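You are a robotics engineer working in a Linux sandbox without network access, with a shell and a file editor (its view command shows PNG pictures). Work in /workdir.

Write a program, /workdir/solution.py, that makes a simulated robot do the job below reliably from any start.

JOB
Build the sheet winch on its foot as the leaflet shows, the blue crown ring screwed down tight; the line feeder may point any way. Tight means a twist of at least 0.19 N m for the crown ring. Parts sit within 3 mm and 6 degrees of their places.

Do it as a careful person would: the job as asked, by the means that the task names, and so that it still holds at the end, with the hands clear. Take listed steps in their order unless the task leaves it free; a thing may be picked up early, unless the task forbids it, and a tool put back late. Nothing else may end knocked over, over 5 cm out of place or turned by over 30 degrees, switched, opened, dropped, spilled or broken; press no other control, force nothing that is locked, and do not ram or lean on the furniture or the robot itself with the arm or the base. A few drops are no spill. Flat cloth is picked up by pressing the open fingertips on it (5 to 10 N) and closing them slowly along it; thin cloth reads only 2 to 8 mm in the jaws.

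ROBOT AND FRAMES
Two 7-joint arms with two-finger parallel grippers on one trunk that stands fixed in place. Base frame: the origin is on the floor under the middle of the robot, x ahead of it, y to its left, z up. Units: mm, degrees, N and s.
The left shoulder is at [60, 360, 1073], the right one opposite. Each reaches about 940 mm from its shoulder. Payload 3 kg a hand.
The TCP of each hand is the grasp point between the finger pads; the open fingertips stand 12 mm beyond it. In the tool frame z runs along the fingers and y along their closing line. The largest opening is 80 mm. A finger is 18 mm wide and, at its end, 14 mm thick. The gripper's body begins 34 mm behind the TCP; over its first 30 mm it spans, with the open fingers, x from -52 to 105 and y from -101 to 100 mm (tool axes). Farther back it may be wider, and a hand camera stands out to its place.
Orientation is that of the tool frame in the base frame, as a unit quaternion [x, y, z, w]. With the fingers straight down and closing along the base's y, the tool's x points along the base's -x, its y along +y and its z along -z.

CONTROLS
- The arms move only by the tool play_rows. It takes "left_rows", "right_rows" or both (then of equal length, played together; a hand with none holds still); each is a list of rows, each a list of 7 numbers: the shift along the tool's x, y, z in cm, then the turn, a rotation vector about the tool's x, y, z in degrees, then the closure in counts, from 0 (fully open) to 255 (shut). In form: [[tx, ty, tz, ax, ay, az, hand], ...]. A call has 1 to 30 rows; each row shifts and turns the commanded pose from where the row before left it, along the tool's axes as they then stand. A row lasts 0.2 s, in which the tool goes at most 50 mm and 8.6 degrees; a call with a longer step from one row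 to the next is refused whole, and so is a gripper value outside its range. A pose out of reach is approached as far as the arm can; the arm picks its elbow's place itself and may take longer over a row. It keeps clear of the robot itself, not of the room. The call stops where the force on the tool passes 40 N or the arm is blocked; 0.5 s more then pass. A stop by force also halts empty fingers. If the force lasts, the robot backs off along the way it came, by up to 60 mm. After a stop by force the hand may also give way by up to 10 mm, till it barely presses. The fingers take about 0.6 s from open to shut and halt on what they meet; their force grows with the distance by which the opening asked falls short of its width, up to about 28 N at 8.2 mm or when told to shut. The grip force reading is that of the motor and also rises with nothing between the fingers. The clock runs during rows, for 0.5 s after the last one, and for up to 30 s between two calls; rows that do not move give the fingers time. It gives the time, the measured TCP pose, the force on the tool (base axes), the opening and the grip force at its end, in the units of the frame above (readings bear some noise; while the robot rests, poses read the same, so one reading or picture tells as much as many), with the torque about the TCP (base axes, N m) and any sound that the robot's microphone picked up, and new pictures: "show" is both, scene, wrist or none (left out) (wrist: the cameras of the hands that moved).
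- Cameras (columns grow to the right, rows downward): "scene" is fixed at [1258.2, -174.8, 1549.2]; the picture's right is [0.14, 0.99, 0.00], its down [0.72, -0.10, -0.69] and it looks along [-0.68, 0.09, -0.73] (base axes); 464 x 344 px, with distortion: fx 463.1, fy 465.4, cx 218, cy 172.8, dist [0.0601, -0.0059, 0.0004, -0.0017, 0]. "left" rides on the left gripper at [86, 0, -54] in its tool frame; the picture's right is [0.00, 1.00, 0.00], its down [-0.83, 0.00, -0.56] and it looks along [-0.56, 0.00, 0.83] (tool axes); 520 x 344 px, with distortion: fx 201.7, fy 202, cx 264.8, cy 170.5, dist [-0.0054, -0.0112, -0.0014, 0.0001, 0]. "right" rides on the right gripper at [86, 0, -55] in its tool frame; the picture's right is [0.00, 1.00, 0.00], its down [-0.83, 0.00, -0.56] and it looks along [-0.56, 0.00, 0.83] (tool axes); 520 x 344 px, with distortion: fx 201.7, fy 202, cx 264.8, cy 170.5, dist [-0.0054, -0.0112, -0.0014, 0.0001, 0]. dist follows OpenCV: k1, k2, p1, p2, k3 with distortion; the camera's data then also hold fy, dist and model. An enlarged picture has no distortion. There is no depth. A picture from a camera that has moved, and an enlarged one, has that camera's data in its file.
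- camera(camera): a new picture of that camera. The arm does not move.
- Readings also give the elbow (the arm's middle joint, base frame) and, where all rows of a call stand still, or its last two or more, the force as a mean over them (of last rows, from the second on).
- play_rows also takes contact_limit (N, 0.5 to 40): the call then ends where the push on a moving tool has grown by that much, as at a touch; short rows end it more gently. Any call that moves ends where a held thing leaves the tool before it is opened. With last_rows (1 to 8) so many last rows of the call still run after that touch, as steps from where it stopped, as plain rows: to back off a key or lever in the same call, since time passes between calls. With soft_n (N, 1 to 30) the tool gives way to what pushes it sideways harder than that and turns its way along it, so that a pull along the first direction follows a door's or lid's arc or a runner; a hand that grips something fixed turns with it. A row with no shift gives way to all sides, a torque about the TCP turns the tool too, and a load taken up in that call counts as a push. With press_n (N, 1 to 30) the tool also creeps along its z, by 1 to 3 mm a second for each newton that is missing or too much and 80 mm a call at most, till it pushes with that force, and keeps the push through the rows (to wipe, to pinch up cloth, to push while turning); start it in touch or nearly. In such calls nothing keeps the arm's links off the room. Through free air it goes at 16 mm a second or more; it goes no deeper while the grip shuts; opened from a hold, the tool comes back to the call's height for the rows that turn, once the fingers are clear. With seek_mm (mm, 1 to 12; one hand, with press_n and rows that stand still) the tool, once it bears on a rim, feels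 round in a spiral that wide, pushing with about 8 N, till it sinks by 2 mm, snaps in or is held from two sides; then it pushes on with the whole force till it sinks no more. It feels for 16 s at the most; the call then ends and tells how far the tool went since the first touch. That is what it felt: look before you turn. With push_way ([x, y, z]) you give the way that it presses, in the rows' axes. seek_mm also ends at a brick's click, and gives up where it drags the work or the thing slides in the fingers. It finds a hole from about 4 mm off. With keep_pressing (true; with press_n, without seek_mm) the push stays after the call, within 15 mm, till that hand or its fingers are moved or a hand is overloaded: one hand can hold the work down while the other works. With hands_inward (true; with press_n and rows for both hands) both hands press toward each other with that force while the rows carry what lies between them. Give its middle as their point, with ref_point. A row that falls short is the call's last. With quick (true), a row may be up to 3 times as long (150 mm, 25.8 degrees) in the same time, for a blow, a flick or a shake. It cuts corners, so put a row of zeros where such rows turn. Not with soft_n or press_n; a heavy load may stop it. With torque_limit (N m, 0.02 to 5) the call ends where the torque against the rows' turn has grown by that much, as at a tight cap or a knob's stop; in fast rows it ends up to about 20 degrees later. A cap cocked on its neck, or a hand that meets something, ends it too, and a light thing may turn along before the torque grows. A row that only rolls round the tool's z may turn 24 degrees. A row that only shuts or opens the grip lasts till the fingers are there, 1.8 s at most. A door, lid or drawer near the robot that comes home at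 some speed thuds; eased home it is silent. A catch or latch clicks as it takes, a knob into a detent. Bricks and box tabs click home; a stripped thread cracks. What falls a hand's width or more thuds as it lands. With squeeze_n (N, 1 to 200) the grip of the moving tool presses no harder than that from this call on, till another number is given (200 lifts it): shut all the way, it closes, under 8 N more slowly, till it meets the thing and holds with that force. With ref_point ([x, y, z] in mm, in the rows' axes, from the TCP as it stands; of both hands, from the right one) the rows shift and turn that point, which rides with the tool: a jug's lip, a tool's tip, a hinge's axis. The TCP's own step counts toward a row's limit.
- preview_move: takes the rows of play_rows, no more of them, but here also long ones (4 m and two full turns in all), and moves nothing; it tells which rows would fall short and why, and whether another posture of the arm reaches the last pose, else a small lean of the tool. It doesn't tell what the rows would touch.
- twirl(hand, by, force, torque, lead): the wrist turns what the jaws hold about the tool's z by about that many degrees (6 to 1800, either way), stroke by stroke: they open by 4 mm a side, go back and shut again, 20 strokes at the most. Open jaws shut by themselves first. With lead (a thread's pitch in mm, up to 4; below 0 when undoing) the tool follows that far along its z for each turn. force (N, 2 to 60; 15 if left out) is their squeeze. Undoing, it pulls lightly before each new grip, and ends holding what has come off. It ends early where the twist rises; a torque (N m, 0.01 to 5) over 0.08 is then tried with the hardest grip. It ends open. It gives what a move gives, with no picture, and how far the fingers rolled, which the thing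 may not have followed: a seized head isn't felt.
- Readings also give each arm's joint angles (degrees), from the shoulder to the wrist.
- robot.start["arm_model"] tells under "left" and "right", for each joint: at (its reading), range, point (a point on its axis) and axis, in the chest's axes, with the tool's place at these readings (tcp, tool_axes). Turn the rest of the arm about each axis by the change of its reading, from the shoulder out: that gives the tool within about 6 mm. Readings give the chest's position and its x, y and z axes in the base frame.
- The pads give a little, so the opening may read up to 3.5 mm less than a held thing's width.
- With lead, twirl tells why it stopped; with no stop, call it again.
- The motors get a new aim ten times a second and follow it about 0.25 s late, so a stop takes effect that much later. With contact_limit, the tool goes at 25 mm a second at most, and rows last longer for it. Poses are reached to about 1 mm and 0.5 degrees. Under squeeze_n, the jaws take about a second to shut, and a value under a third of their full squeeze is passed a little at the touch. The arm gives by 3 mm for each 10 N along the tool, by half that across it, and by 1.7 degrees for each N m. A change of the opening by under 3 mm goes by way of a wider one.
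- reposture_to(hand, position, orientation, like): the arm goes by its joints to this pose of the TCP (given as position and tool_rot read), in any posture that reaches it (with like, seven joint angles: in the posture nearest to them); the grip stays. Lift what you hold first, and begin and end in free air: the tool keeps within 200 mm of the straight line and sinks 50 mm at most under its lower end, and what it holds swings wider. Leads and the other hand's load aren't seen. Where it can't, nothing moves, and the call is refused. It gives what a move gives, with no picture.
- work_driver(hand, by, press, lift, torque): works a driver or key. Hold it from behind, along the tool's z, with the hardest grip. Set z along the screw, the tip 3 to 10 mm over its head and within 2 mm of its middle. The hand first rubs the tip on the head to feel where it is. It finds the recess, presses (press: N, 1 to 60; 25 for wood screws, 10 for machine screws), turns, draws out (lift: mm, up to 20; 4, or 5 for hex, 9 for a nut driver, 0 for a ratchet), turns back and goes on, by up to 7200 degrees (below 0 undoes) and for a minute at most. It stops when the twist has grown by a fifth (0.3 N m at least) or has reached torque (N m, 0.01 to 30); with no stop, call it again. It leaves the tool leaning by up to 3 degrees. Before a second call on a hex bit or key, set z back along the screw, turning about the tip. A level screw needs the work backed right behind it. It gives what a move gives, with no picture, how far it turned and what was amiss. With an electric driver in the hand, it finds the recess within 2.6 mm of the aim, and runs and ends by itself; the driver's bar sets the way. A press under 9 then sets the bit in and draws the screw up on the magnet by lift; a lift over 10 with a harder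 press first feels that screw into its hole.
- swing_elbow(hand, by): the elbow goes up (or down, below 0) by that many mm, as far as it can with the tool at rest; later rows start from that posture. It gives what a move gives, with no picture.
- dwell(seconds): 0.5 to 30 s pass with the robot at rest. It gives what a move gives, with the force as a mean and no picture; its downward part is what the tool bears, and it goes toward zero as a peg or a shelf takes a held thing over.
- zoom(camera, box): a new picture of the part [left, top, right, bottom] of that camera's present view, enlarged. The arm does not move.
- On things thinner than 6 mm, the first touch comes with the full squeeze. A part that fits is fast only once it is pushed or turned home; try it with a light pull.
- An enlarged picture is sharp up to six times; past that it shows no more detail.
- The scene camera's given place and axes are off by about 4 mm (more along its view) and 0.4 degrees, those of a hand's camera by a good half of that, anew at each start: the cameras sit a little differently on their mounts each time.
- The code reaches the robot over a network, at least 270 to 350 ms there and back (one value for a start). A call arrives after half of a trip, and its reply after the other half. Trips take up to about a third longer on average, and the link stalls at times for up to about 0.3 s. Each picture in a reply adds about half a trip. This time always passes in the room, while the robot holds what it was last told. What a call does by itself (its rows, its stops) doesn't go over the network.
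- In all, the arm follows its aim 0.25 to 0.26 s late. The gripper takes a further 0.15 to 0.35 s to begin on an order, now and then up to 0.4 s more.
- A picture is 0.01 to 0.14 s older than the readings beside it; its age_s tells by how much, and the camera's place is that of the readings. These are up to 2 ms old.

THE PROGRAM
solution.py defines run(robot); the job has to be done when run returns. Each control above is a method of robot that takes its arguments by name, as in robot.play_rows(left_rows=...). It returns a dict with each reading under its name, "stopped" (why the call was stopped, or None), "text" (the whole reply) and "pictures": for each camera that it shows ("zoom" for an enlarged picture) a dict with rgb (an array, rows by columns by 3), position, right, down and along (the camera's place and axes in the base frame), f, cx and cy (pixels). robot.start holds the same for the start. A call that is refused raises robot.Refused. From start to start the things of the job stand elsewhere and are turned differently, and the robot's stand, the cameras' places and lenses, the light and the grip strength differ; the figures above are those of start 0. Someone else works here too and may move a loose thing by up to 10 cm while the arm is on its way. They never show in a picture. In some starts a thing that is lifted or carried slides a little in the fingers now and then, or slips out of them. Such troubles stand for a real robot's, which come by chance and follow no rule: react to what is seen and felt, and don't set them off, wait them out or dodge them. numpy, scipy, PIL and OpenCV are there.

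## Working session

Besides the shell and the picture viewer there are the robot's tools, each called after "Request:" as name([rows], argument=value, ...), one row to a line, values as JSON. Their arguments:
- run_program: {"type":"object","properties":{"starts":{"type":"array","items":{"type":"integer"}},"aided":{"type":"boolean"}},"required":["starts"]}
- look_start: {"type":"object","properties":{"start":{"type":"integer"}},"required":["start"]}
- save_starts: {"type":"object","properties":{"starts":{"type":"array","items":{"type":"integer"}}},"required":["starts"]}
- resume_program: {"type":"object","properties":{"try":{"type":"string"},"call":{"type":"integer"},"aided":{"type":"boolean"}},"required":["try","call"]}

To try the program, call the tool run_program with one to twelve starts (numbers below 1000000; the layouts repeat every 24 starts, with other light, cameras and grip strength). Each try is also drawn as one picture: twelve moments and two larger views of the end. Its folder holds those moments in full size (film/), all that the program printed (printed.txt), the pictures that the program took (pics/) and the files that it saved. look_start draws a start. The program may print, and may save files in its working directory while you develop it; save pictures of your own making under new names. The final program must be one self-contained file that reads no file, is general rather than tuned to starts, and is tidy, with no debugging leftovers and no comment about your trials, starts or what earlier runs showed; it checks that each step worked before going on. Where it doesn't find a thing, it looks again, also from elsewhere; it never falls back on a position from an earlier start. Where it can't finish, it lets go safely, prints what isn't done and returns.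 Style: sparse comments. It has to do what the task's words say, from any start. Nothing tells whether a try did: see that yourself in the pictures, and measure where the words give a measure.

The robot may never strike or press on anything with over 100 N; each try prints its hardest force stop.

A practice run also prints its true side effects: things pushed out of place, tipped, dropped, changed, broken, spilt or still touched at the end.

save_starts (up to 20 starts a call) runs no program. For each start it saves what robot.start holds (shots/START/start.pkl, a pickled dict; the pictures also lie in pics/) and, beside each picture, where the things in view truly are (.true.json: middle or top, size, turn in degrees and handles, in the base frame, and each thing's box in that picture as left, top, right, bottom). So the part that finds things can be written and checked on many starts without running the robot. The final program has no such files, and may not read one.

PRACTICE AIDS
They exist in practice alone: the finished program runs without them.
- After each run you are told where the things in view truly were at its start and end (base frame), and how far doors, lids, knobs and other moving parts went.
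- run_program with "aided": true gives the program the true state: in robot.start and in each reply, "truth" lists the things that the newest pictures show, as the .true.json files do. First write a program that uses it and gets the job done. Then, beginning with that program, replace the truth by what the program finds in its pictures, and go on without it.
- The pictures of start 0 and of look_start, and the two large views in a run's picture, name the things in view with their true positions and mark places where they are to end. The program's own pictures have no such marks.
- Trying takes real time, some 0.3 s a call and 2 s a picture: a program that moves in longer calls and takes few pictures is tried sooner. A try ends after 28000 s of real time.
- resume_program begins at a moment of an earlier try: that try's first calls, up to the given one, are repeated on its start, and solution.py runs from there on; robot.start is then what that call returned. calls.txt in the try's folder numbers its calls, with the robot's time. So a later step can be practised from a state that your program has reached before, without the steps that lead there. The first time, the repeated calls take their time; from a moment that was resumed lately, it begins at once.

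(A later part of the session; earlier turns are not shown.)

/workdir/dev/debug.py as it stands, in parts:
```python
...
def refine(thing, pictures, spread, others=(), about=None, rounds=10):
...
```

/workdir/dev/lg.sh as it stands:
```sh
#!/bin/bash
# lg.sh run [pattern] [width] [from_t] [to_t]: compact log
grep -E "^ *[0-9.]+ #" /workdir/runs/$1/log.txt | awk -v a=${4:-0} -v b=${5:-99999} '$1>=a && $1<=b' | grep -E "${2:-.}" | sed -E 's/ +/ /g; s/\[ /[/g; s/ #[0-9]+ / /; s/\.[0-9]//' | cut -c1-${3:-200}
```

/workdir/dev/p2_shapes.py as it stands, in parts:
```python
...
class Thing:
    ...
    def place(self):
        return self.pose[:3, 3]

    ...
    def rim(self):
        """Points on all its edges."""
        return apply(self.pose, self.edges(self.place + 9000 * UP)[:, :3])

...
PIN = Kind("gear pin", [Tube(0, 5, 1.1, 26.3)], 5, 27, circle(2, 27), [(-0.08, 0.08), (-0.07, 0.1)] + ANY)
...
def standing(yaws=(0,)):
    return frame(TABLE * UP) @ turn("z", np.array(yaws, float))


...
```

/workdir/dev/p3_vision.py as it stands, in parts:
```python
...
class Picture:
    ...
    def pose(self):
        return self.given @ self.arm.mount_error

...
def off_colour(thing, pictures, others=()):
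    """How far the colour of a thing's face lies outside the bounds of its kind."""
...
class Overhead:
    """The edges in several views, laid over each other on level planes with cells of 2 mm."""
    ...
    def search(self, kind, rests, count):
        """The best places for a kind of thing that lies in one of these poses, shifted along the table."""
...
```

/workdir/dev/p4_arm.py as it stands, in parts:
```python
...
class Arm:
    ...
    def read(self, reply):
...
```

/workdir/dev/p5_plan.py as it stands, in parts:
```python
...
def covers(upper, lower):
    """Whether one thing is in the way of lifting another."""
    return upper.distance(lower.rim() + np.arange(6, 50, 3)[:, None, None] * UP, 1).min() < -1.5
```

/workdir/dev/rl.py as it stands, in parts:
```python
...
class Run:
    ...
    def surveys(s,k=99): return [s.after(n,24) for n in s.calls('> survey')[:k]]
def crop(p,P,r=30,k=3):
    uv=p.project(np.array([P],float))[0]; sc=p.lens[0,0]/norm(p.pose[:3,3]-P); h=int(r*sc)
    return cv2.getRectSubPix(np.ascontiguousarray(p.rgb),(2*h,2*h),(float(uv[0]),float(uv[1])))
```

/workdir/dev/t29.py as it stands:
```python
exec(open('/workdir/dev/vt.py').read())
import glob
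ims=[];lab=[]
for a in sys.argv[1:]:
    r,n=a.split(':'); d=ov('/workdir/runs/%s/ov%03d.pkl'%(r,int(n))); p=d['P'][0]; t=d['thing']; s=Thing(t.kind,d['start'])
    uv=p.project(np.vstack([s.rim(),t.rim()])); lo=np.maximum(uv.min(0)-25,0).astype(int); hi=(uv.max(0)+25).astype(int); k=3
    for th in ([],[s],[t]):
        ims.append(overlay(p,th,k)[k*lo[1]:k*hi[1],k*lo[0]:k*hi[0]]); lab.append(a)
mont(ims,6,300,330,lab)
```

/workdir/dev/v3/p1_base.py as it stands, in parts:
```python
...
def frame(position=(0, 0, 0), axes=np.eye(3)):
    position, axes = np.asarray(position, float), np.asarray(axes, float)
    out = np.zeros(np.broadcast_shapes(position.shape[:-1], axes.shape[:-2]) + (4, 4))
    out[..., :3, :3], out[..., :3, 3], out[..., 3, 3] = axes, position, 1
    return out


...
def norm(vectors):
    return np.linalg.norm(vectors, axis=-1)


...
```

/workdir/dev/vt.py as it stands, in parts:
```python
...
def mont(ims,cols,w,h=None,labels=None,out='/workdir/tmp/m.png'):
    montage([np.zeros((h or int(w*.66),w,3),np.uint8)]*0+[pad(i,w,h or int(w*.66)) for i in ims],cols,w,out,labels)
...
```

```bash
cd /workdir && for s in 0 7 10 13 18 12; do echo "=== $s"; bash dev/lg.sh 023_start$s "> (take)|< (look_in|plan_as)|!!|hunt.*-> g|FAULT|REFUSED" 250 | sed -E 's/truth: //; s/ feed\[.*//; s/> take gear pin/take pin/; s/Trouble//; s/ play10//; s/ cpu[0-9]+//' | awk '/look_in_hand/{printf "[%s] ", $4; next} {print}' | cut -c1-210; done
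```

```text
=== 0
 137 take pin@[400.3 104.2 725. ] tilt0 m0.45, pick(right w10 [394.3 102.9 751.9][-168. 0. 20.] c2) 
 160 FAULT gear pin 0.8 [566.1 62.1 907. ]
 168 !! advance ('injected drop')
 245 hunt ov008 gear pin [573.2 69.9 737. ] -> gear pin@[572.4 62.9 747. ] tilt0 m1.23 [572.4 62.9 760.7]
 245 take pin@[572.4 62.9 747. ] tilt0 m1.23, pick(left w10 [564.5 63.3 774.1][177. 0. 50.] c9) 
[9.57] [10.57] [9.59]  303 !! hover ('the gear pin is not as it was between the fingers') pin[573, 50, 795] t13
[0.33]  395 hunt ov021 gear pin [465.2 51.9 737. ] -> gear pin@[468.8 54. 725. ] tilt0 m0.85 [468.8 54. 738.7]
 395 take pin@[468.8 54. 725. ] tilt0 m0.85, pick(right w10 [462.9 55.4 751.9][167. 0. 20.] c2) 
[1.29]  464 take pin@[818.5 -146.7 725. ] tilt0 m0.48, pick(right w10 [815. -142.9 750.9][132. 0. 10.] c1) 
[0.93]  512 > take gear@[427.6 -2.2 725. ] tilt0 m0.57, pick(right w37 [432.1 1.9 741.9][42. 0. 20.] c2) 
 535 FAULT gear 0.7 [555.8 37. 900. ]
 542 !! advance ('injected drop') gear[543, 28, 751] t25
 616 hunt ov034 gear [531.2 15.9 737. ] -> gear@[546.3 29.3 744.2] tilt24 m0.64 [543.5 28.5 750.7] gear[543, 28, 751] t25
 616 > take gear@[546.3 29.3 744.2] tilt24 m0.64, pick(left w37 [534.2 26. 757. ][-165. 0. 44.] c8) 
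[1.19]  685 > take gear@[321.9 96.1 725. ] tilt0 m0.48, pick(right w37 [327. 96.1 740.9][0. 0. 10.] c1) 
 699 !! take ('the gear is not where it was')
 761 hunt ov040 gear [375.2 177.9 737. ] -> gear@[361.1 185.4 725. ] tilt0 m0.93 [361.1 185.4 732.1]
 761 > take gear@[361.1 185.4 725. ] tilt0 m0.93, pick(right w37 [365.6 182.9 740.9][-29. 0. 10.] c2) 
[0.79] 
=== 7
 143 take pin@[425.3 281.3 725. ] tilt0 m0.48, pick(right w10 [431.3 280. 751.9][-12. 0. 20.] c2) 
 173 FAULT gear pin 0.6 [539.8 203.1 907. ]
 181 !! advance ('injected drop') pin[563, 208, 742] t90
 260 hunt ov008 gear pin [562.4 211.1 737. ] -> gear pin@[562.5 194.9 742.5] tilt89 m0.70 [562.2 208.6 742.7] pin[563, 208, 742] t90
 260 take pin@[562.5 194.9 742.5] tilt89 m0.70, pick(left w10 play5 [562. 221.7 754. ][-89. 0. -34.] c25) 
 297 !! take ('the gear pin is not where it was') pin[563, 208, 742] t90
 383 hunt ov013 gear pin [562.4 211.1 737. ] -> gear pin@[562.4 195. 742.6] tilt89 m0.70 [562.2 208.7 742.8] pin[563, 208, 742] t90
 383 take pin@[562.4 195. 742.6] tilt89 m0.70, pick(left w10 play5 [561.9 221.9 754.1][-89. 0. -34.] c35) 
 420 !! take ('the gear pin is not where it was') pin[563, 208, 742] t90
 506 hunt ov018 gear pin [562.4 211.1 737. ] -> gear pin@[562.4 194.5 741.9] tilt90 m0.68 [562.1 208.2 742. ] pin[563, 208, 742] t90
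 506 take pin@[562.4 194.5 741.9] tilt90 m0.68, pick(left w10 play5 [561.8 222.2 753.1][91. 0. 42.] c30) 
 557 REFUSED reposture_to it found no way there; nothing moved {'hand': 'left', 'position': [564.8, 159.1, 924.9], 'orientation': [0.4, 0.8, -0.2, 0.4], 'like': [22.7, 7.9, 0.0, 136.5, 117.6, 20.6, -136.7]}
[4.20] [1.17]  607 take pin@[588.4 -69.7 725. ] tilt0 m0.51, pick(left w10 [592.6 -74.3 751.9][-48. 0. 20.] c2) 
[1.08]  650 > take gear@[481.4 93.1 725. ] tilt0 m0.58, pick(left w37 [487.4 91.8 741.9][-12. 0. 20.] c3) 
 675 !! take ('the left arm stopped: stopped in row 4 (left hand): the held thing left the tool; the commanded pose is now the measured one')
 756 hunt ov033 gear [490.4 109.1 737. ] -> gear@[482.8 97. 725. ] tilt0 m0.67 [482.8 97. 732.1]
 756 > take gear@[482.8 97. 725. ] tilt0 m0.67, pick(left w37 [476.7 98. 741.9][170. 0. 20.] c2) 
[0.86]  824 > take gear@[315.2 186.8 725. ] tilt0 m0.53, pick(right w37 [320.4 186.8 740.9][0. 0. 10.] c1) 
 848 FAULT gear 0.8 [552.4 158.7 900. ]
 856 !! advance ('injected drop') gear[467, 160, 732] t180
 930 hunt ov042 gear [454.4 145.1 737. ] -> gear@[466.6 160.2 725. ] tilt0 m1.02 [466.6 160.2 732.1] gear[467, 160, 732] t180
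 974 > take gear@[466.6 160.2 725. ] tilt0 m1.02, pick(left w37 [471.1 156. 741.9][-43. -0. 20.] c4) 
[0.42] 
=== 10
 145 take pin@[578.3 -159.2 725. ] tilt0 m0.39, pick(right w10 [573.2 -159.2 750.9][-180. 0. 10.] c1) 
 170 FAULT gear pin 0.75 [705.4 -47.7 907. ]
 178 !! advance ('injected drop') pin[747, -149, 730] t90
 262 hunt ov008 gear pin [743.9 -136.6 737. ] -> gear pin@[741.7 -136.7 729.9] tilt90 m0.72 [745.4 -149.9 730. ] pin[747, -149, 730] t90
 262 take pin@[591.1 299.9 725. ] tilt0 m0.57, pick(left w10 [597.3 299.9 751.9][0. 0. 20.] c2) 
[0.38]  340 < plan_aside (pick(right w10 [744.7 -147.3 738.1][-74. 0. -0.] c5), [723.6 -250.6 729.9][0. 0. 90.])
 340 take pin@[741.7 -136.7 729.9] tilt90 m0.72, pick(right w10 [744.7 -147.3 738.1][-74. 0. -0.] c5) 
[15.83]  375 !! hover ('the gear pin cannot reach its place as it is held') pin[713, -250, 749] t90
[0.76]  462 hunt ov026 gear pin [563.9 -154.6 737. ] -> gear pin@[588.5 -164.1 729.9] tilt90 m0.64 [574.9 -162.7 730. ] pin[575, -162, 730] t90
 462 take pin@[588.5 -164.1 729.9] tilt90 m0.64, pick(left w10 [563.3 -161.6 740.7][174. 0. 50.] c7) 
[0.89] 
=== 13
 343 take pin@[471.6 39.3 725. ] tilt0 m0.42, pick(right w10 [466.3 36.3 751.9][-150. 0. 20.] c2) 
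[0.56]  387 take pin@[317.9 -62.6 725. ] tilt0 m0.44, pick(left w10 [324.1 -62.7 751.9][-1. 0. 20.] c2) 
 410 FAULT gear pin 0.65 [509.8 11.3 907. ]
 417 !! advance ('injected drop') pin[500, 40, 730] t90
 490 hunt ov036 gear pin [496.3 39.6 737. ] -> gear pin@[500.8 26.4 729.9] tilt90 m0.61 [499. 40. 730.] pin[500, 40, 730] t90
 490 < plan_aside (pick(right w27 [493.1 39. 738.4][8. 0. -0.] c13), [388. -45.1 729.9][100. -0. 90.])
 490 take pin@[500.8 26.4 729.9] tilt90 m0.61, pick(right w27 [493.1 39. 738.4][8. 0. -0.] c13) 
[4.08]  548 !! hover ('the gear pin cannot reach its place as it is held') pin[386, -60, 748] t90
 553 !! free_hand ('the right arm stopped: stopped in row 6 (right hand): the held thing left the tool; the commanded pose is now the measured one') pin[386, -60, 730] t90
 616 hunt ov040 gear pin [388.3 -56.4 737. ] -> gear pin@[385. -45.5 729.9] tilt90 m0.70 [385.2 -59.2 730. ] pin[386, -60, 730] t90
 616 take pin@[385. -45.5 729.9] tilt90 m0.70, pick(right w10 [385. -47.2 740.7][91. 0. 50.] c12) 
[2.07] 
=== 18
 149 < plan_aside (pick(left w42 [803.1 102.5 750.6][-36. 17. -14.] c7), [798.8 260.3 732. ][-40. 0. 160.])
 149 > take line feeder@[804.8 95.9 736.7] tilt30 m0.46, pick(left w42 [803.1 102.5 750.6][-36. 17. -14.] c7) 
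[1.84]  207 take pin@[658.8 3.2 725. ] tilt0 m0.36, pick(right w10 [662.7 6.7 750.9][42. 0. 10.] c27) 
 230 !! take ('the fingers met something on their way to the gear pin')
 551 take pin@[658. 2.9 725. ] tilt0 m0.52, pick(right w10 [663.1 3.8 750.9][11. 0. 10.] c29) 
[2.54]  601 take pin@[609.6 -226.1 725. ] tilt0 m0.50, pick(right w10 [616.5 -225.4 752.4][6. 0. 30.] c8) 
 619 FAULT gear pin 0.8 [723.4 -52.2 907. ]
 622 REFUSED reposture_to it found no way there; nothing moved {'hand': 'right', 'position': [723.2, -53.1, 907.1], 'orientation': [-0.1, 1.0, -0.0, -0.3], 'like': [22.4, 59.3, 0.0, 48.3, 8.0, 99.1, 15.9]}
 633 !! advance ('the right arm fell short') pin[691, -66, 888] t2
[1.61]  746 hunt ov033 gear pin [678.1 -147. 737. ] -> gear pin@[679.7 -148.9 725. ] tilt0 m1.04 [679.7 -148.9 738.7]
 746 take pin@[679.7 -148.9 725. ] tilt0 m1.04, pick(right w10 [684. -144.5 751.9][46. 0. 20.] c4) 
[0.68] 
=== 12
 162 < plan_aside (pick(left w56 [768.5 133.1 793. ][0. 0. 0.] c1), [760.6 199.4 725. ][0. 0. 180.])
 162 > take drum@[768.5 133.1 725. ] tilt0 m0.52, pick(left w56 [768.5 133.1 793. ][0. 0. 0.] c1) 
[1.82]  213 < plan_aside (pick(right w12 [479.8 80.6 754.2][66. -0. 18.] c7), [455.1 69.3 732. ][180. 0. 160.])
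 213 > take line feeder@[492.7 109.9 733.1] tilt18 m0.56, pick(right w12 [479.8 80.6 754.2][66. -0. 18.] c7) 
[2.15]  269 take pin@[508.8 169.6 725. ] tilt0 m0.42, pick(right w10 [502.8 168.3 751.9][-168. 0. 20.] c2) 
 291 FAULT gear pin 0.1 [514.2 156.2 907. ]
 297 !! advance ('injected drop')
 377 hunt ov023 gear pin [520.6 151.4 737. ] -> gear pin@[518.4 158.1 725. ] tilt0 m0.74 [518.4 158.1 738.7]
 377 take pin@[723.9 -162.1 725. ] tilt0 m0.50, pick(right w10 [730. -162.1 751.9][0. 0. 20.] c2) 
[1.05]  451 take pin@[518.4 158.1 725. ] tilt0 m0.74, pick(left w10 [521.5 163.4 751.9][60. 0. 20.] c3) 
 476 FAULT gear pin 0.5 [566.2 106.5 907. ]
 482 !! advance ('injected drop') pin[574, 189, 730] t90
 563 hunt ov032 gear pin [574.6 181.4 737. ] -> gear pin@[587.2 188.8 729.9] tilt90 m0.63 [573.5 189. 730. ] pin[574, 189, 730] t90
 563 < plan_aside (pick(left w27 [573.6 183. 738.4][-91. 0. 0.] c13), [403. -67.4 729.9][80. 0. 90.])
 563 take pin@[587.2 188.8 729.9] tilt90 m0.63, pick(left w27 [573.6 183. 738.4][-91. 0. 0.] c13) 
[2.25]  640 take pin@[402.5 -68.4 729.9] tilt90 m0.40, pick(left w10 [402.4 -70. 740.7][87. -0. 50.] c7) 
[1.27] 
```

```bash
cd /workdir && bash dev/lg.sh 023_start10 "~" 200 345 376; bash dev/lg.sh 023_start13 "~" 200 495 550; bash dev/lg.sh 023_start7 "~" 200 290 300;  bash dev/lg.sh 023_start7 "~" 200 415 421; bash dev/lg.sh 023_start7 "~" 200 520 600; bash dev/lg.sh 023_start0 "~" 200 280 305; echo; bash dev/lg.sh 023_start13 "seen|study|> (survey|views|find)|hunt|newness|~" 330 0 343
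```

```text
 358 ~ ov013 gear pin@[749.6 -160.9 729.9] tilt90 m0.45 moved [0.6 1.8 0. ]
 375 ~ ov014 gear pin@[725.5 -253. 749.3] tilt89 m0.29 moved [1.6 -0.6 0.5]
 375 ~ ov015 gear pin@[719.1 -252.9 762.6] tilt140 m0.27 moved [-2.7 -0.9 2.5]
 375 ~ ov016 gear pin@[723.1 -252.5 759.6] tilt122 m0.21 moved [0. -0.3 2.1]
 375 ~ ov017 gear pin@[725.8 -252.8 753.2] tilt102 m0.34 moved [2. -0.4 -1.5]
 375 ~ ov018 gear pin@[725.8 -252.8 753.3] tilt102 m0.32 moved [1.7 -0.4 1.5]
 375 ~ ov019 gear pin@[725.9 -252.8 752.8] tilt101 m0.30 moved [2. -0.4 4. ]
 375 ~ ov020 gear pin@[725.6 -252.5 749.4] tilt90 m0.30 moved [2.5 -0.3 3.5]
 375 ~ ov021 gear pin@[723.6 -252.8 749.4] tilt73 m0.16 moved [1.7 -0.8 6.2]
 375 ~ ov022 gear pin@[721.9 -253. 741.9] tilt67 m0.21 moved [1.6 -1.3 1.1]
 375 ~ ov023 gear pin@[719.5 -252.1 733.6] tilt49 m0.42 moved [1.2 -0.7 -5.1]
 531 ~ ov037 gear pin@[497.5 26.3 729.9] tilt90 m0.48 moved [-3.3 -0.1 0. ]
 548 ~ ov038 gear pin@[390. -45. 748.1] tilt90 m0.33 moved [-0.3 0.2 0.1]
 548 ~ ov039 gear pin@[390. -45.3 751.2] tilt91 m0.43 moved [-0.3 -0.1 3.2]
 297 ~ ov009 gear pin@[562.5 194.9 742.5] tilt89 m0.00 moved [0. 0. 0.]
 420 ~ ov014 gear pin@[562.4 195. 742.6] tilt89 m0.00 moved [0. 0. 0.]
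 547 ~ ov019 gear pin@[559. 194.8 741.9] tilt90 m0.37 moved [-3.4 0.3 0. ]
 571 ~ ov020 gear pin@[572.7 150.2 766.2] tilt2 m0.38 moved [0.4 -0.2 -1.8]
 571 ~ ov021 gear pin@[570.6 152.6 765. ] tilt2 m0.51 moved [-1.7 2.2 -3. ]
 571 ~ ov022 gear pin@[569.9 153.4 765. ] tilt2 m0.51 moved [-0.8 0.7 -0.2]
 571 ~ ov023 gear pin@[566.2 157.4 764.4] tilt12 m0.46 moved [-4.5 4.7 -0.7]
 282 ~ ov009 gear pin@[572. 62.7 747. ] tilt0 m0.67 moved [-0.4 -0.2 0. ]
 296 ~ ov010 gear pin@[573. 48.8 765. ] tilt0 m0.47 moved [-0.2 -0.5 -1.5]
 296 ~ ov011 gear pin@[571.1 49.7 757.3] tilt3 m0.56 moved [-2.1 0.3 -9.1]
 296 ~ ov012 gear pin@[571. 50. 756.6] tilt3 m0.64 moved [-0.1 0.3 -0.9]
 296 ~ ov013 gear pin@[566.9 50.7 748.7] tilt13 m0.78 moved [-4.2 1. -8.8]
 303 ~ ov014 gear pin@[572.5 50.5 761.7] tilt2 m0.52 moved [-0.7 -0.1 -1. ]
 303 ~ ov015 gear pin@[578.6 48.5 755.8] tilt9 m0.72 moved [5.4 -2.1 -6.9]

 1 > survey 
 36 > find_foot list 
 98 > study line feeder@[477.1 -107.8 746.7] tilt4 m0.56 
 98 > views line feeder@[477.1 -107.8 746.7] tilt4 m0.56 
 140 ~ ov001 line feeder@[476.9 -107.6 745.3] tilt4 m0.63 moved [-0.2 0.2 -1.4]
 140 ~ ov002 line feeder@[476.9 -107.6 745.3] tilt4 m0.63 moved [0. -0. -0.]
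 140 ~ ov003 line feeder@[477.5 -107.9 753.4] tilt174 m0.55 moved [0.1 -0. 0.1]
 140 < study line feeder@[476.9 -107.6 745.3] tilt4 m0.63 cpu2
 140 > study gear pin@[939.7 -453.5 725. ] tilt0 m0.28 
 140 > views gear pin@[939.7 -453.5 725. ] tilt0 m0.28 
 155 ~ ov004 gear pin@[940.5 -453.6 721.1] tilt14 m0.04 moved [0.8 -0.1 -3.9]
 155 ~ ov005 gear pin@[940.8 -453.8 720.5] tilt14 m0.06 moved [0.2 -0.1 -0.6]
 155 ~ ov006 gear pin@[938.8 -451.1 725. ] tilt0 m0.02 moved [0.6 0.6 0. ]
 155 > study gear pin@[963.3 -437.9 725. ] tilt0 m0.31 
 155 > views gear pin@[963.3 -437.9 725. ] tilt0 m0.31 
 166 ~ ov007 gear pin@[965. -439.5 725.1] tilt5 m0.05 moved [1.8 -1.7 0.1]
 166 ~ ov008 gear pin@[965.5 -439.2 725. ] tilt6 m0.06 moved [0.4 0.3 -0. ]
 166 ~ ov009 gear pin@[964.5 -441.5 725. ] tilt0 m0.05 moved [-0.5 -1. 0. ]
 166 > study gear pin@[845.8 -418.7 725. ] tilt0 m0.33 
 166 > views gear pin@[845.8 -418.7 725. ] tilt0 m0.33 
 178 ~ ov010 gear pin@[843.2 -417.4 728.6] tilt6 m0.06 moved [-2.7 1.3 3.6]
 178 ~ ov011 gear pin@[843.1 -417.5 728.8] tilt6 m0.06 moved [-0.1 -0.1 0.2]
 178 ~ ov012 gear pin@[845.2 -415.9 725. ] tilt0 m0.02 moved [1. 0.8 0. ]
 178 > study gear pin@[898.4 -403.8 725. ] tilt0 m0.23 
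 178 > views gear pin@[898.4 -403.8 725. ] tilt0 m0.23 
 192 ~ ov013 gear pin@[901.4 -405.7 724.3] tilt6 m0.04 moved [3. -1.8 -0.7]
 192 ~ ov014 gear pin@[901.4 -405.7 724.1] tilt6 m0.04 moved [-0. -0.1 -0.3]
 192 ~ ov015 gear pin@[898.7 -404.4 725. ] tilt0 m0.02 moved [-1.6 0.7 0. ]
 230 > study gear pin@[337.7 -201.1 725. ] tilt0 m0.49 
 230 > views gear pin@[337.7 -201.1 725. ] tilt0 m0.49 
 253 ~ ov016 gear pin@[337.7 -197.5 728. ] tilt10 m0.09 moved [0. 3.6 3. ]
 253 ~ ov017 gear pin@[338.3 -197.3 729.8] tilt11 m0.10 moved [0.5 0.2 1.8]
 253 ~ ov018 gear pin@[340.5 -197.3 725. ] tilt0 m0.08 moved [-0.3 -0.1 0. ]
 253 > study gear pin@[257.7 -199.9 725. ] tilt0 m0.48 
 253 > views gear pin@[257.7 -199.9 725. ] tilt0 m0.48 
 268 ~ ov019 gear pin@[255.4 -197.8 731.9] tilt5 m0.11 moved [-2.2 2.1 6.9]
 268 ~ ov020 gear pin@[255.2 -198.1 732. ] tilt5 m0.11 moved [-0.2 -0.3 0.1]
 268 ~ ov021 gear pin@[253.6 -198. 737. ] tilt0 m0.07 moved [-2.7 -0.6 0. ]
 268 > study gear pin@[258.4 203.9 725. ] tilt0 m0.23 
 268 > views gear pin@[258.4 203.9 725. ] tilt0 m0.23 
 286 ~ ov022 gear pin@[261.7 205. 729.4] tilt6 m0.12 moved [3.3 1.2 4.4]
 286 ~ ov023 gear pin@[261.8 205. 729.4] tilt6 m0.12 moved [0.1 -0. -0. ]
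 286 ~ ov024 gear pin@[259.3 201.6 725. ] tilt0 m0.08 moved [-1.7 -2.1 0. ]
 323 > study gear pin@[317.6 -62.5 725. ] tilt0 m0.34 
 323 > views gear pin@[317.6 -62.5 725. ] tilt0 m0.34 
```

```bash
cd /workdir && python dev/t29.py 023_start13:037 023_start7:019 023_start10:013 023_start7:009 023_start10:014 023_start13:039 023_start7:021 023_start0:010
```

```text
(no output)
```

View /workdir/tmp/m.png

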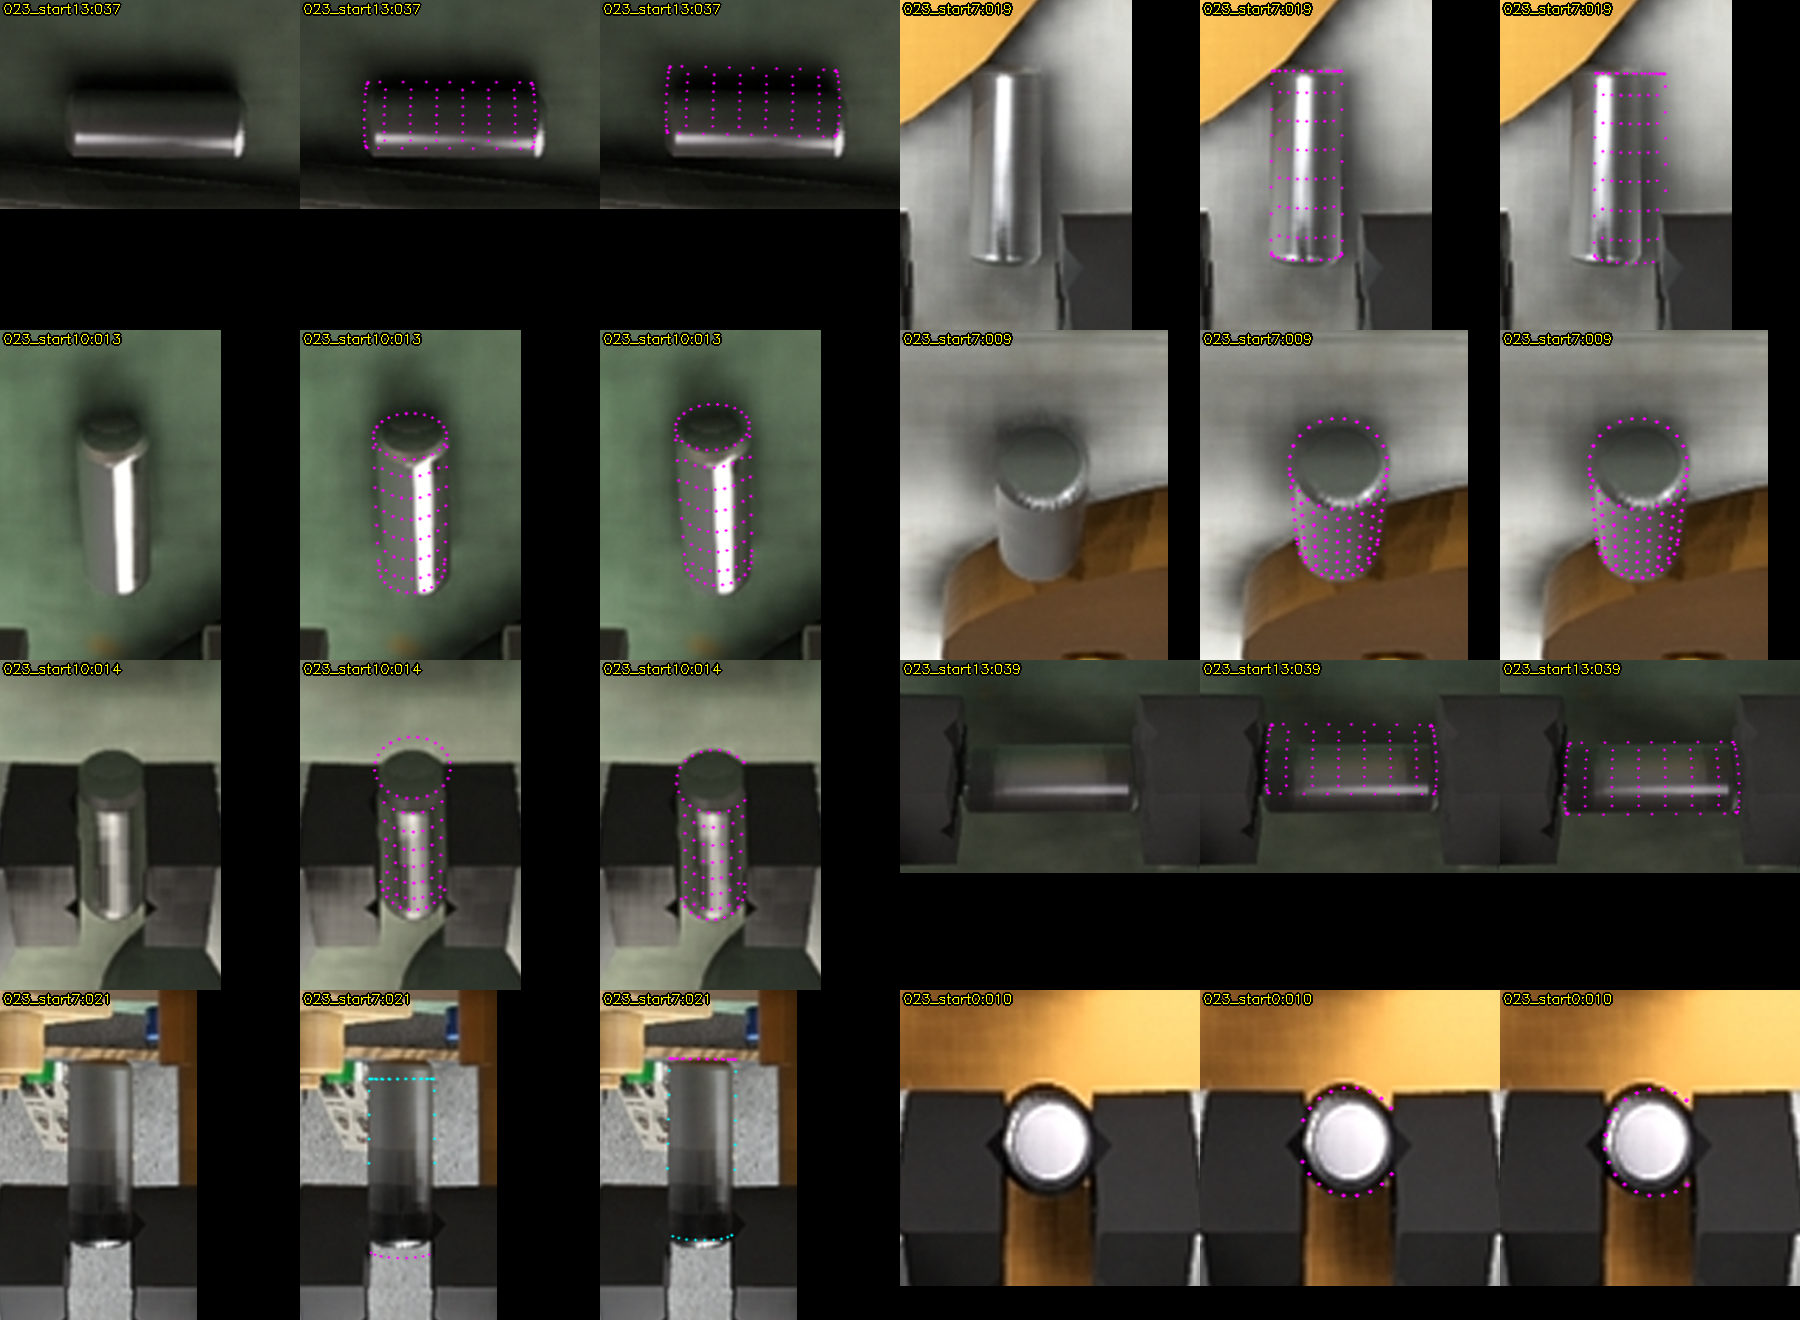

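```bash
cd /workdir && cat > dev/t37.py <<'EOF'
# look_in_hand results over runs
import glob,re,sys,collections
import numpy as np
S=collections.defaultdict(list)
for f in sorted(sum((glob.glob('/workdir/runs/%s*/log.txt'%a) for a in sys.argv[1:]),[])):
    L=open(f).read().split('\n'); pick=''
    for i,l in enumerate(L):
        if '> take' in l: pick=re.search(r'tilt(\d+).*\]\[(.*?)\]',l).groups()
        if '> look_in_hand' in l: j=i
        if '< look_in_hand' in l:
            v=float(l.split()[4]); m=[re.search(r'~ ov(\d+) (.*?)@.*tilt(\d+) m(\S+) moved (.*)',x) for x in L[j:i]]; m=[x for x in m if x]
            if not m: continue
            S[m[0].group(2)].append((v,float(m[0].group(4))))
            if v>2.5: print(f.split('/')[-2],m[0].group(1),m[0].group(2),'%.1f'%v,'narrow',m[0].group(4),'wide',max(x.group(4) for x in m[1:]),re.sub(' +',' ',max(m[1:],key=lambda x:x.group(4)).group(5)),'picked t',pick[0],pick[1].split()[-1])
for k,v in S.items(): v=np.array(v); print(k,len(v),'move med %.1f'%np.median(v[:,0]),'match min %.2f med %.2f'%(v[:,1].min(),np.median(v[:,1])))
EOF
python dev/t37.py 021 022 023
```

```text
Traceback (most recent call last):
  File "/workdir/dev/t37.py", line 14, in <module>
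    if v>2.5: print(f.split('/')[-2],m[0].group(1),m[0].group(2),'%.1f'%v,'narrow',m[0].group(4),'wide',max(x.group(4) for x in m[1:]),re.sub(' +',' ',max(m[1:],key=lambda x:x.group(4)).group(5)),'picked t',pick[0],pick[1].split()[-1])
                                                                                                        ~~~^^^^^^^^^^^^^^^^^^^^^^^^^^^
ValueError: max() iterable argument is empty
```

```bash
cd /workdir && sed -i 's/if not m: continue/if len(m)<2: continue/' dev/t37.py && python dev/t37.py 021 022 023
```

```text
022_start11 077 gear pin 8.8 narrow 0.64 wide 0.72 [-1.7 -0.6 -8.4] picked t 90 -32.
022_start11 119 drum 5.7 narrow 0.36 wide 0.63 [-0.2 1.1 -4.1] picked t 0 50.
022_start11 129 line feeder 2.7 narrow 0.50 wide 0.50 [ 0.1 -0.1 -0.1] picked t 19 -9.
022_start5 057 drum 2.5 narrow 0.54 wide 0.54 [-0.9 1.4 0.2] picked t 0 50.
022_start5 059 drum 4.9 narrow 0.52 wide 0.59 [0.4 3.3 0. ] picked t 0 50.
022_start5 065 drum 3.2 narrow 0.47 wide 0.53 [-2.6 0.9 -0. ] picked t 0 50.
022_start5 067 drum 3.1 narrow 0.52 wide 0.53 [-2.3 0.4 0.1] picked t 0 50.
022_start5 075 drum 2.7 narrow 0.53 wide 0.53 [-1.7 0.8 0.2] picked t 0 50.
022_start5 077 drum 3.4 narrow 0.47 wide 0.51 [-2.9 0.9 -0. ] picked t 0 50.
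022_start5 087 drum 2.9 narrow 0.54 wide 0.54 [-1.7 0.6 -0.1] picked t 0 50.
022_start5 093 drum 9.0 narrow 0.20 wide 0.54 [-1.8 8.8 -6.5] picked t 0 50.
023_start0 010 gear pin 9.6 narrow 0.47 wide 0.56 [-2.1 0.3 -9.1] picked t 0 50.
023_start0 012 gear pin 10.6 narrow 0.64 wide 0.78 [-4.2 1. -8.8] picked t 0 50.
023_start0 014 gear pin 9.6 narrow 0.52 wide 0.72 [ 5.4 -2.1 -6.9] picked t 0 50.
023_start10 014 gear pin 15.8 narrow 0.29 wide 0.42 [ 1.2 -0.7 -5.1] picked t 90 -0.
023_start13 038 gear pin 4.1 narrow 0.33 wide 0.43 [-0.3 -0.1 3.2] picked t 90 -0.
023_start16 014 gear pin 9.1 narrow 0.41 wide 0.62 [-2.3 -1.5 -8.2] picked t 90 -32.
023_start16 016 gear pin 9.2 narrow 0.61 wide 0.75 [-1. -0.4 -9. ] picked t 90 -32.
023_start17 005 line feeder 8.4 narrow 0.32 wide 0.52 [-1.1 -0.2 -0.6] picked t 23 3.
023_start18 024 gear pin 2.5 narrow 0.55 wide 0.55 [ 1.5 -1.7 -1.2] picked t 0 10.
023_start7 020 gear pin 4.2 narrow 0.38 wide 0.51 [-1.7 2.2 -3. ] picked t 90 42.
023_start8 020 gear pin 9.1 narrow 0.57 wide 0.64 [ 0.2 -0.4 -9. ] picked t 0 50.
gear 18 move med 0.9 match min 0.24 med 0.30
gear pin 49 move med 1.3 match min 0.29 med 0.51
line feeder 12 move med 1.8 match min 0.32 med 0.51
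thrust ring 5 move med 0.8 match min 0.49 med 0.52
roller cage 7 move med 1.0 match min 0.38 med 0.47
bearing spacer 4 move med 0.9 match min 0.56 med 0.58
drum 21 move med 1.8 match min 0.20 med 0.54
tailing jaw 3 move med 0.8 match min 0.47 med 0.50
crown ring 2 move med 0.8 match min 0.61 med 0.62
drive shaft 1 move med 0.9 match min 0.56 med 0.56
```

```bash
cd /workdir && bash dev/lg.sh 022_start5 "> (take|recover|lower)|< (lower|look_in|seated)|!!|·" 170 1050 1500 | sed 's/STOP.*hand): /STOP /' | head -40; echo; bash dev/lg.sh 022_start11 "> (take|recover|lower)|< (lower|look_in|seated)|!!|·" 170 1500 1650 | sed 's/STOP.*hand): /STOP /'
```

```text
1073 < look_in_hand 0.60 cpu0
1073 > lower right, [750.1 -10.8 749. ][-90. 0. 180.], 124.20, 0.00 
1083 · play_ r {'contact_limit': 8} p [749.7, -16.7, 829.0] F [1.1, -0.4, -4.3] o 56.7 STOP the f
1087 < lower False cpu0
1087 < look_in_hand 1.14 cpu0
1087 > lower right, [750.1 -10.8 749. ][-90. 0. 180.], 124.20, 0.00 
1097 · play_ r {'contact_limit': 8} p [751.1, -16.0, 829.5] F [-0.3, -0.6, -3.9] o 56.8 STOP the 
1101 < lower False cpu0
1101 < look_in_hand 2.51 cpu0
1101 > lower right, [750.1 -10.8 749. ][-90. 0. 180.], 124.20, 0.00 
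1112 · play_ r {'contact_limit': 8} p [750.0, -16.3, 830.1] F [-0.3, -1.3, -2.9] o 56.8 STOP the 
1116 < lower False cpu0
1116 !! insert Trouble('the drum does not go into its place') truth: drum[748, -8, 932] t3 feed[620, -8, 740] t180
1116 > recover 
1123 < look_in_hand 4.88 cpu0
1128 · play_ r {'contact_limit': 3} p [638.4, 185.1, 796.7] F [0.2, -0.1, -4.3] o 56.6 STOP the fo
1178 > take drum@[640. 190. 725.] tilt0 m0.93, pick(left w56 play10 [634.7 189. 795.6][-169. 0. 50.] c9) 
1231 < look_in_hand 0.69 cpu0
1231 > lower left, [750.3 -9.9 749. ][162. 0. -180.], 124.20, 0.00 
1242 · play_ l {'contact_limit': 8} p [745.6, -9.1, 828.1] F [-2.0, 0.6, -4.0] o 56.6 STOP the for
1246 < lower False cpu0
1246 < look_in_hand 3.23 cpu0
1246 > lower left, [750.3 -9.9 749. ][162. 0. -180.], 124.20, 0.00 
1256 · play_ l {'contact_limit': 8} p [745.2, -8.3, 827.3] F [-0.9, 0.3, -3.1] o 57.0 STOP the for
1261 < lower False cpu0
1261 < look_in_hand 3.09 cpu0
1261 > lower left, [750.3 -9.9 749. ][162. 0. -180.], 124.20, 0.00 
1271 · play_ l {'contact_limit': 8} p [744.9, -7.7, 827.2] F [1.7, -3.0, -3.0] o 56.7 STOP the for
1275 < lower False cpu0
1275 !! insert Trouble('the drum does not go into its place') truth: drum[751, -8, 929] t1 feed[620, -8, 740] t180
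1275 > recover 
1282 < look_in_hand 1.63 cpu0
1287 · play_ l {'contact_limit': 3} p [633.7, 186.5, 794.2] F [-0.5, -0.5, -3.3] o 56.7 STOP the for
1340 > take drum@[640.7 189. 725. ] tilt0 m0.90, pick(left w56 play10 [636.6 185.6 795.6][-140. 0. 50.] c9) 
1394 < look_in_hand 0.68 cpu0
1394 > lower left, [750.3 -9.9 749. ][162. 0. -180.], 124.20, 0.00 
1402 · play_ l {'contact_limit': 8} p [746.0, -9.9, 872.2] F [0.2, -0.3, -4.6] o 56.3 STOP the for
1406 < lower False cpu0
1406 < look_in_hand 2.71 cpu0
1406 > lower left, [750.3 -9.9 749. ][162. 0. -180.], 124.20, 0.00 

1518 < look_in_hand 1.82 cpu0
1518 > lower right, [610.9 50.7 806. ][108. 0. 180.], 67.20, 0.00 
1526 · play_ r {'contact_limit': 8} p [608.2, 56.9, 824.5] F [0.3, 0.1, 0.7] o 39.0 STOP the forc
1526 < lower True cpu0
1536 < seated True cpu1
1536 > take drum@[835.5 73.7 725. ] tilt0 m0.63, pick(left w56 play10 [830.1 74.3 795.6][174. 0. 50.] c11) 
1565 < look_in_hand 5.72 cpu0
1565 < look_in_hand 0.08 cpu0
1565 > lower left, [609.8 51. 749. ][-180. 0. -180.], 124.20, 0.00 
1576 < lower True cpu0
1586 < seated True cpu1
1586 > take tailing jaw@[435.5 12.7 725. ] tilt0 m0.56, pick(right w44 play10 [435.5 12.7 756.5][0. 0. 0.] c1) 
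1614 < look_in_hand 0.82 cpu0
1614 > lower right, [610.9 50.7 829. ][0. 0. 180.], 44.20, 0.00 
1621 < lower True cpu0
1627 < seated True cpu1
1627 > take line feeder@[377.7 88.1 732.6] tilt19 m0.61, pick(right w42 play10 [373.9 87.6 747.6][10. 1. -9.] c3) 
```

```bash
cd /workdir && bash dev/lg.sh 023_start18 "." 190 215 232 | sed 's/STOP.*hand): /STOP /' | head -12; bash dev/lg.sh 023_start18 "> (study|survey)|newness|hunt|seen" 150 232 552 | head -30; bash dev/lg.sh 023_start18 "creep|fingers" 190 552 575; awk '$1>610 && $1<640' runs/023_start18/joints.txt | sed -E 's/ +/ /g'
```

```text
 220 fingers 20 -> 20.5 [360. -349.7 1290.2][-0. -0. -0.] F [-0.1 0.1 -0. ]
 228 ~ ov010 gear pin@[658.9 4.1 725. ] tilt0 m0.39 moved [0.1 0.9 0. ]
 230 · play_ r {'contact_limit': 6} p [662.5, 5.8, 783.5] F [-0.9, -1.0, 1.2] o 20.5 STOP the force on the tool change
 230 creep to [662.7 7.5 769.3] err [0. -0.8 13.9] [0.1 -0.6 -0.1] lag [0. 0. 0.] F [-0.9 -1. 1.2]
 230 !! take Trouble('the fingers met something on their way to the gear pin') truth: feed[811, 250, 730] t20
 230 > recover 
 230 > free_hand 
 249 > survey 
 294 newness [816.1 225. 737. ] 0.64
 319 hunt ov014 gear pin [816.1 225. 737. ] -> None None cpu26 truth: feed[811, 250, 730] t20
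 319 newness [774.1 249. 737. ] 0.45
 357 hunt ov015 gear pin [774.1 249. 737. ] -> None None cpu24 truth: feed[811, 250, 730] t20
 357 newness [804.1 81. 737. ] 0.31
 397 hunt ov016 gear pin [804.1 81. 737. ] -> None None cpu26 truth: feed[811, 250, 730] t20
 397 newness [756.1 9. 879. ] 0.08
 437 hunt ov017 gear pin [888.1 225. 737. ] -> None None cpu24 truth: feed[811, 250, 730] t20
 437 newness [756.1 9. 879. ] 0.08
 473 hunt ov018 gear pin [780.1 285. 737. ] -> None None cpu21 truth: feed[811, 250, 730] t20
 473 newness [756.1 9. 879. ] 0.08
 509 hunt ov019 gear pin [756.1 9. 879. ] -> None None cpu26 truth: feed[811, 250, 730] t20
 509 > study gear pin@[659. 3.3 725. ] tilt0 m0.38 
 551 seen leaf(503,71 t0 m34) bloc(578,35 t0 m55) hous(710,-385 t0 m48) shaf(576,25 t0 m55) drum(827,-220 t0 m54) jaw(596,-145 t0 m54) ring(691,-272 t
 564 fingers 20 -> 20.2 [359.8 -349.8 1289.7][-0. -0. 0.] F [-0. -0. -0.]
 573 creep to [663.9 5.1 769.3] err [-0.4 -1.2 -0.8] [-0.3 0.1 0. ] lag [0.7 0.8 0.6] F [0. 0.2 0.9]
 575 creep to [663.9 5.1 755.9] err [-1. -0.4 -0.9] [0.1 -0.1 -0. ] lag [-0.3 0.4 -0.2] F [-0.1 0.3 -0.5]
 611.3 #213 r p [ 616.1 -226.7 787.3][ 6. -0. 30.] [13. 44. -0. 94. 4. 72. 4.] [ 332. -300. 1242.] off 1
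 613.6 #215 r p [ 618. -225.3 769.9][ 6. 0. 30.] [13. 47. -0. 92. 4. 71. 5.] [ 339. -295. 1226.] off 4
 615.2 #216 r p [ 616.7 -224.5 757.1][ 6. -0. 30.] [13. 48. -0. 92. 4. 70. 4.] [ 342. -295. 1224.] off 3
 616.5 #217 r p [ 616.6 -224.9 753.4][ 6. -0. 30.] [13. 48. -0. 92. 4. 69. 4.] [ 343. -298. 1219.] off -0
 618.1 #218 r p [ 616.8 -224.8 753.8][ 6. -0. 30.] [13. 48. -0. 92. 4. 69. 4.] [ 344. -294. 1218.] off 3
 619.8 #219 r p [ 617.3 -225.6 783.1][ 6. -0. 30.] [13. 45. -0. 93. 4. 72. 4.] [ 338. -300. 1238.] off -0
 622.7 #220 r p [ 614.4 -226.6 900.6][ 6. -0. 30.] [12. 33. 0. 94. 3. 82. 5.] [ 296. -309. 1292.] off 0
 630.1 #221 r p [685.6 -92.3 904.6][ 6. -0. 28.] [19. 56. 3. 55. 5. 97. 15.] [ 352. -255. 1185.] off -4
 632.0 #222 r p [687.7 -69.9 902.7][ 6. -0. 28.] [21. 60. 4. 48. 5. 99. 17.] [ 352. -244. 1158.] off -3
 633.6 #223 r p [697.4 -64.9 903.9][ 6. -0. 28.] [ 21. 70. 4. 28. 5. 108. 18.] [ 364. -239. 1101.] off -3
 635.1 #224 r p [697.5 -64.8 903.9][ 6. -0. 28.] [ 21. 70. 4. 28. 5. 108. 18.] [ 364. -239. 1101.] off -3
 638.3 #225 r r [ 686.1 -150.2 899.8][ 0. -0. 30.] [16. 52. 1. 63. 8. 95. 15.] [ 347. -281. 1206.] off -3
```

```bash
cd /workdir && cat > tmp/q.py <<'EOF'
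exec(open('/workdir/dev/rl.py').read())
R=Run('023_start13'); P=R.surveys(1)[0]
pin=Thing(PIN,frame([317.6,-62.6,725])); ims=[]
for p in P:
    if p.covers(pin.rim()).sum()>8:
        ims.append(crop(p,pin.centre,40)); print(p.pose[:3,3],refine(pin,[p],[1,1,0,0,0,0]).match, off_colour(pin,[p]))
O=Overhead(P,R.foot.place,540)
for g in O.search(PIN,standing(),200):
    if norm(g.place-pin.place)<8: print('rank',g.place,g.match,off_colour(g,P))
G=O.search(PIN,standing(),200); print([ (i,g.place[:2].round().tolist(),round(g.match,2)) for i,g in enumerate(G) if off_colour(g,P)<.12][:24])
print(refine(pin,P,[2,2,0,0,0,0]).match)
mont(ims,6,260,260)
EOF
python tmp/q.py
```

```text
[ 450.42 -138.8  1166.68] 0.5079148139482664 0.0
[ 449.23  142.7  1168.55] 0.48170899167472947 0.0
rank [318.3 -62.4 725. ] 0.16854286193847656 0.0
[(3, [472.0, 40.0], 0.25), (8, [964.0, -438.0], 0.2), (13, [242.0, 456.0], 0.18), (14, [940.0, -454.0], 0.18), (18, [846.0, -420.0], 0.17), (20, [900.0, -404.0], 0.17), (22, [318.0, -62.0], 0.17), (24, [346.0, 536.0], 0.17), (29, [970.0, -24.0], 0.15), (30, [396.0, 470.0], 0.15), (33, [240.0, -154.0], 0.15), (35, [1022.0, -10.0], 0.15), (37, [846.0, 334.0], 0.14), (38, [474.0, 468.0], 0.14), (40, [1038.0, -334.0], 0.14), (43, [578.0, 468.0], 0.14), (44, [716.0, 482.0], 0.14), (45, [588.0, 452.0], 0.14), (46, [236.0, 470.0], 0.14), (47, [1020.0, -0.0], 0.14), (49, [514.0, 468.0], 0.14), (50, [478.0, 536.0], 0.14), (51, [644.0, 464.0], 0.14), (52, [732.0, 346.0], 0.14)]
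0.335361045083882
```

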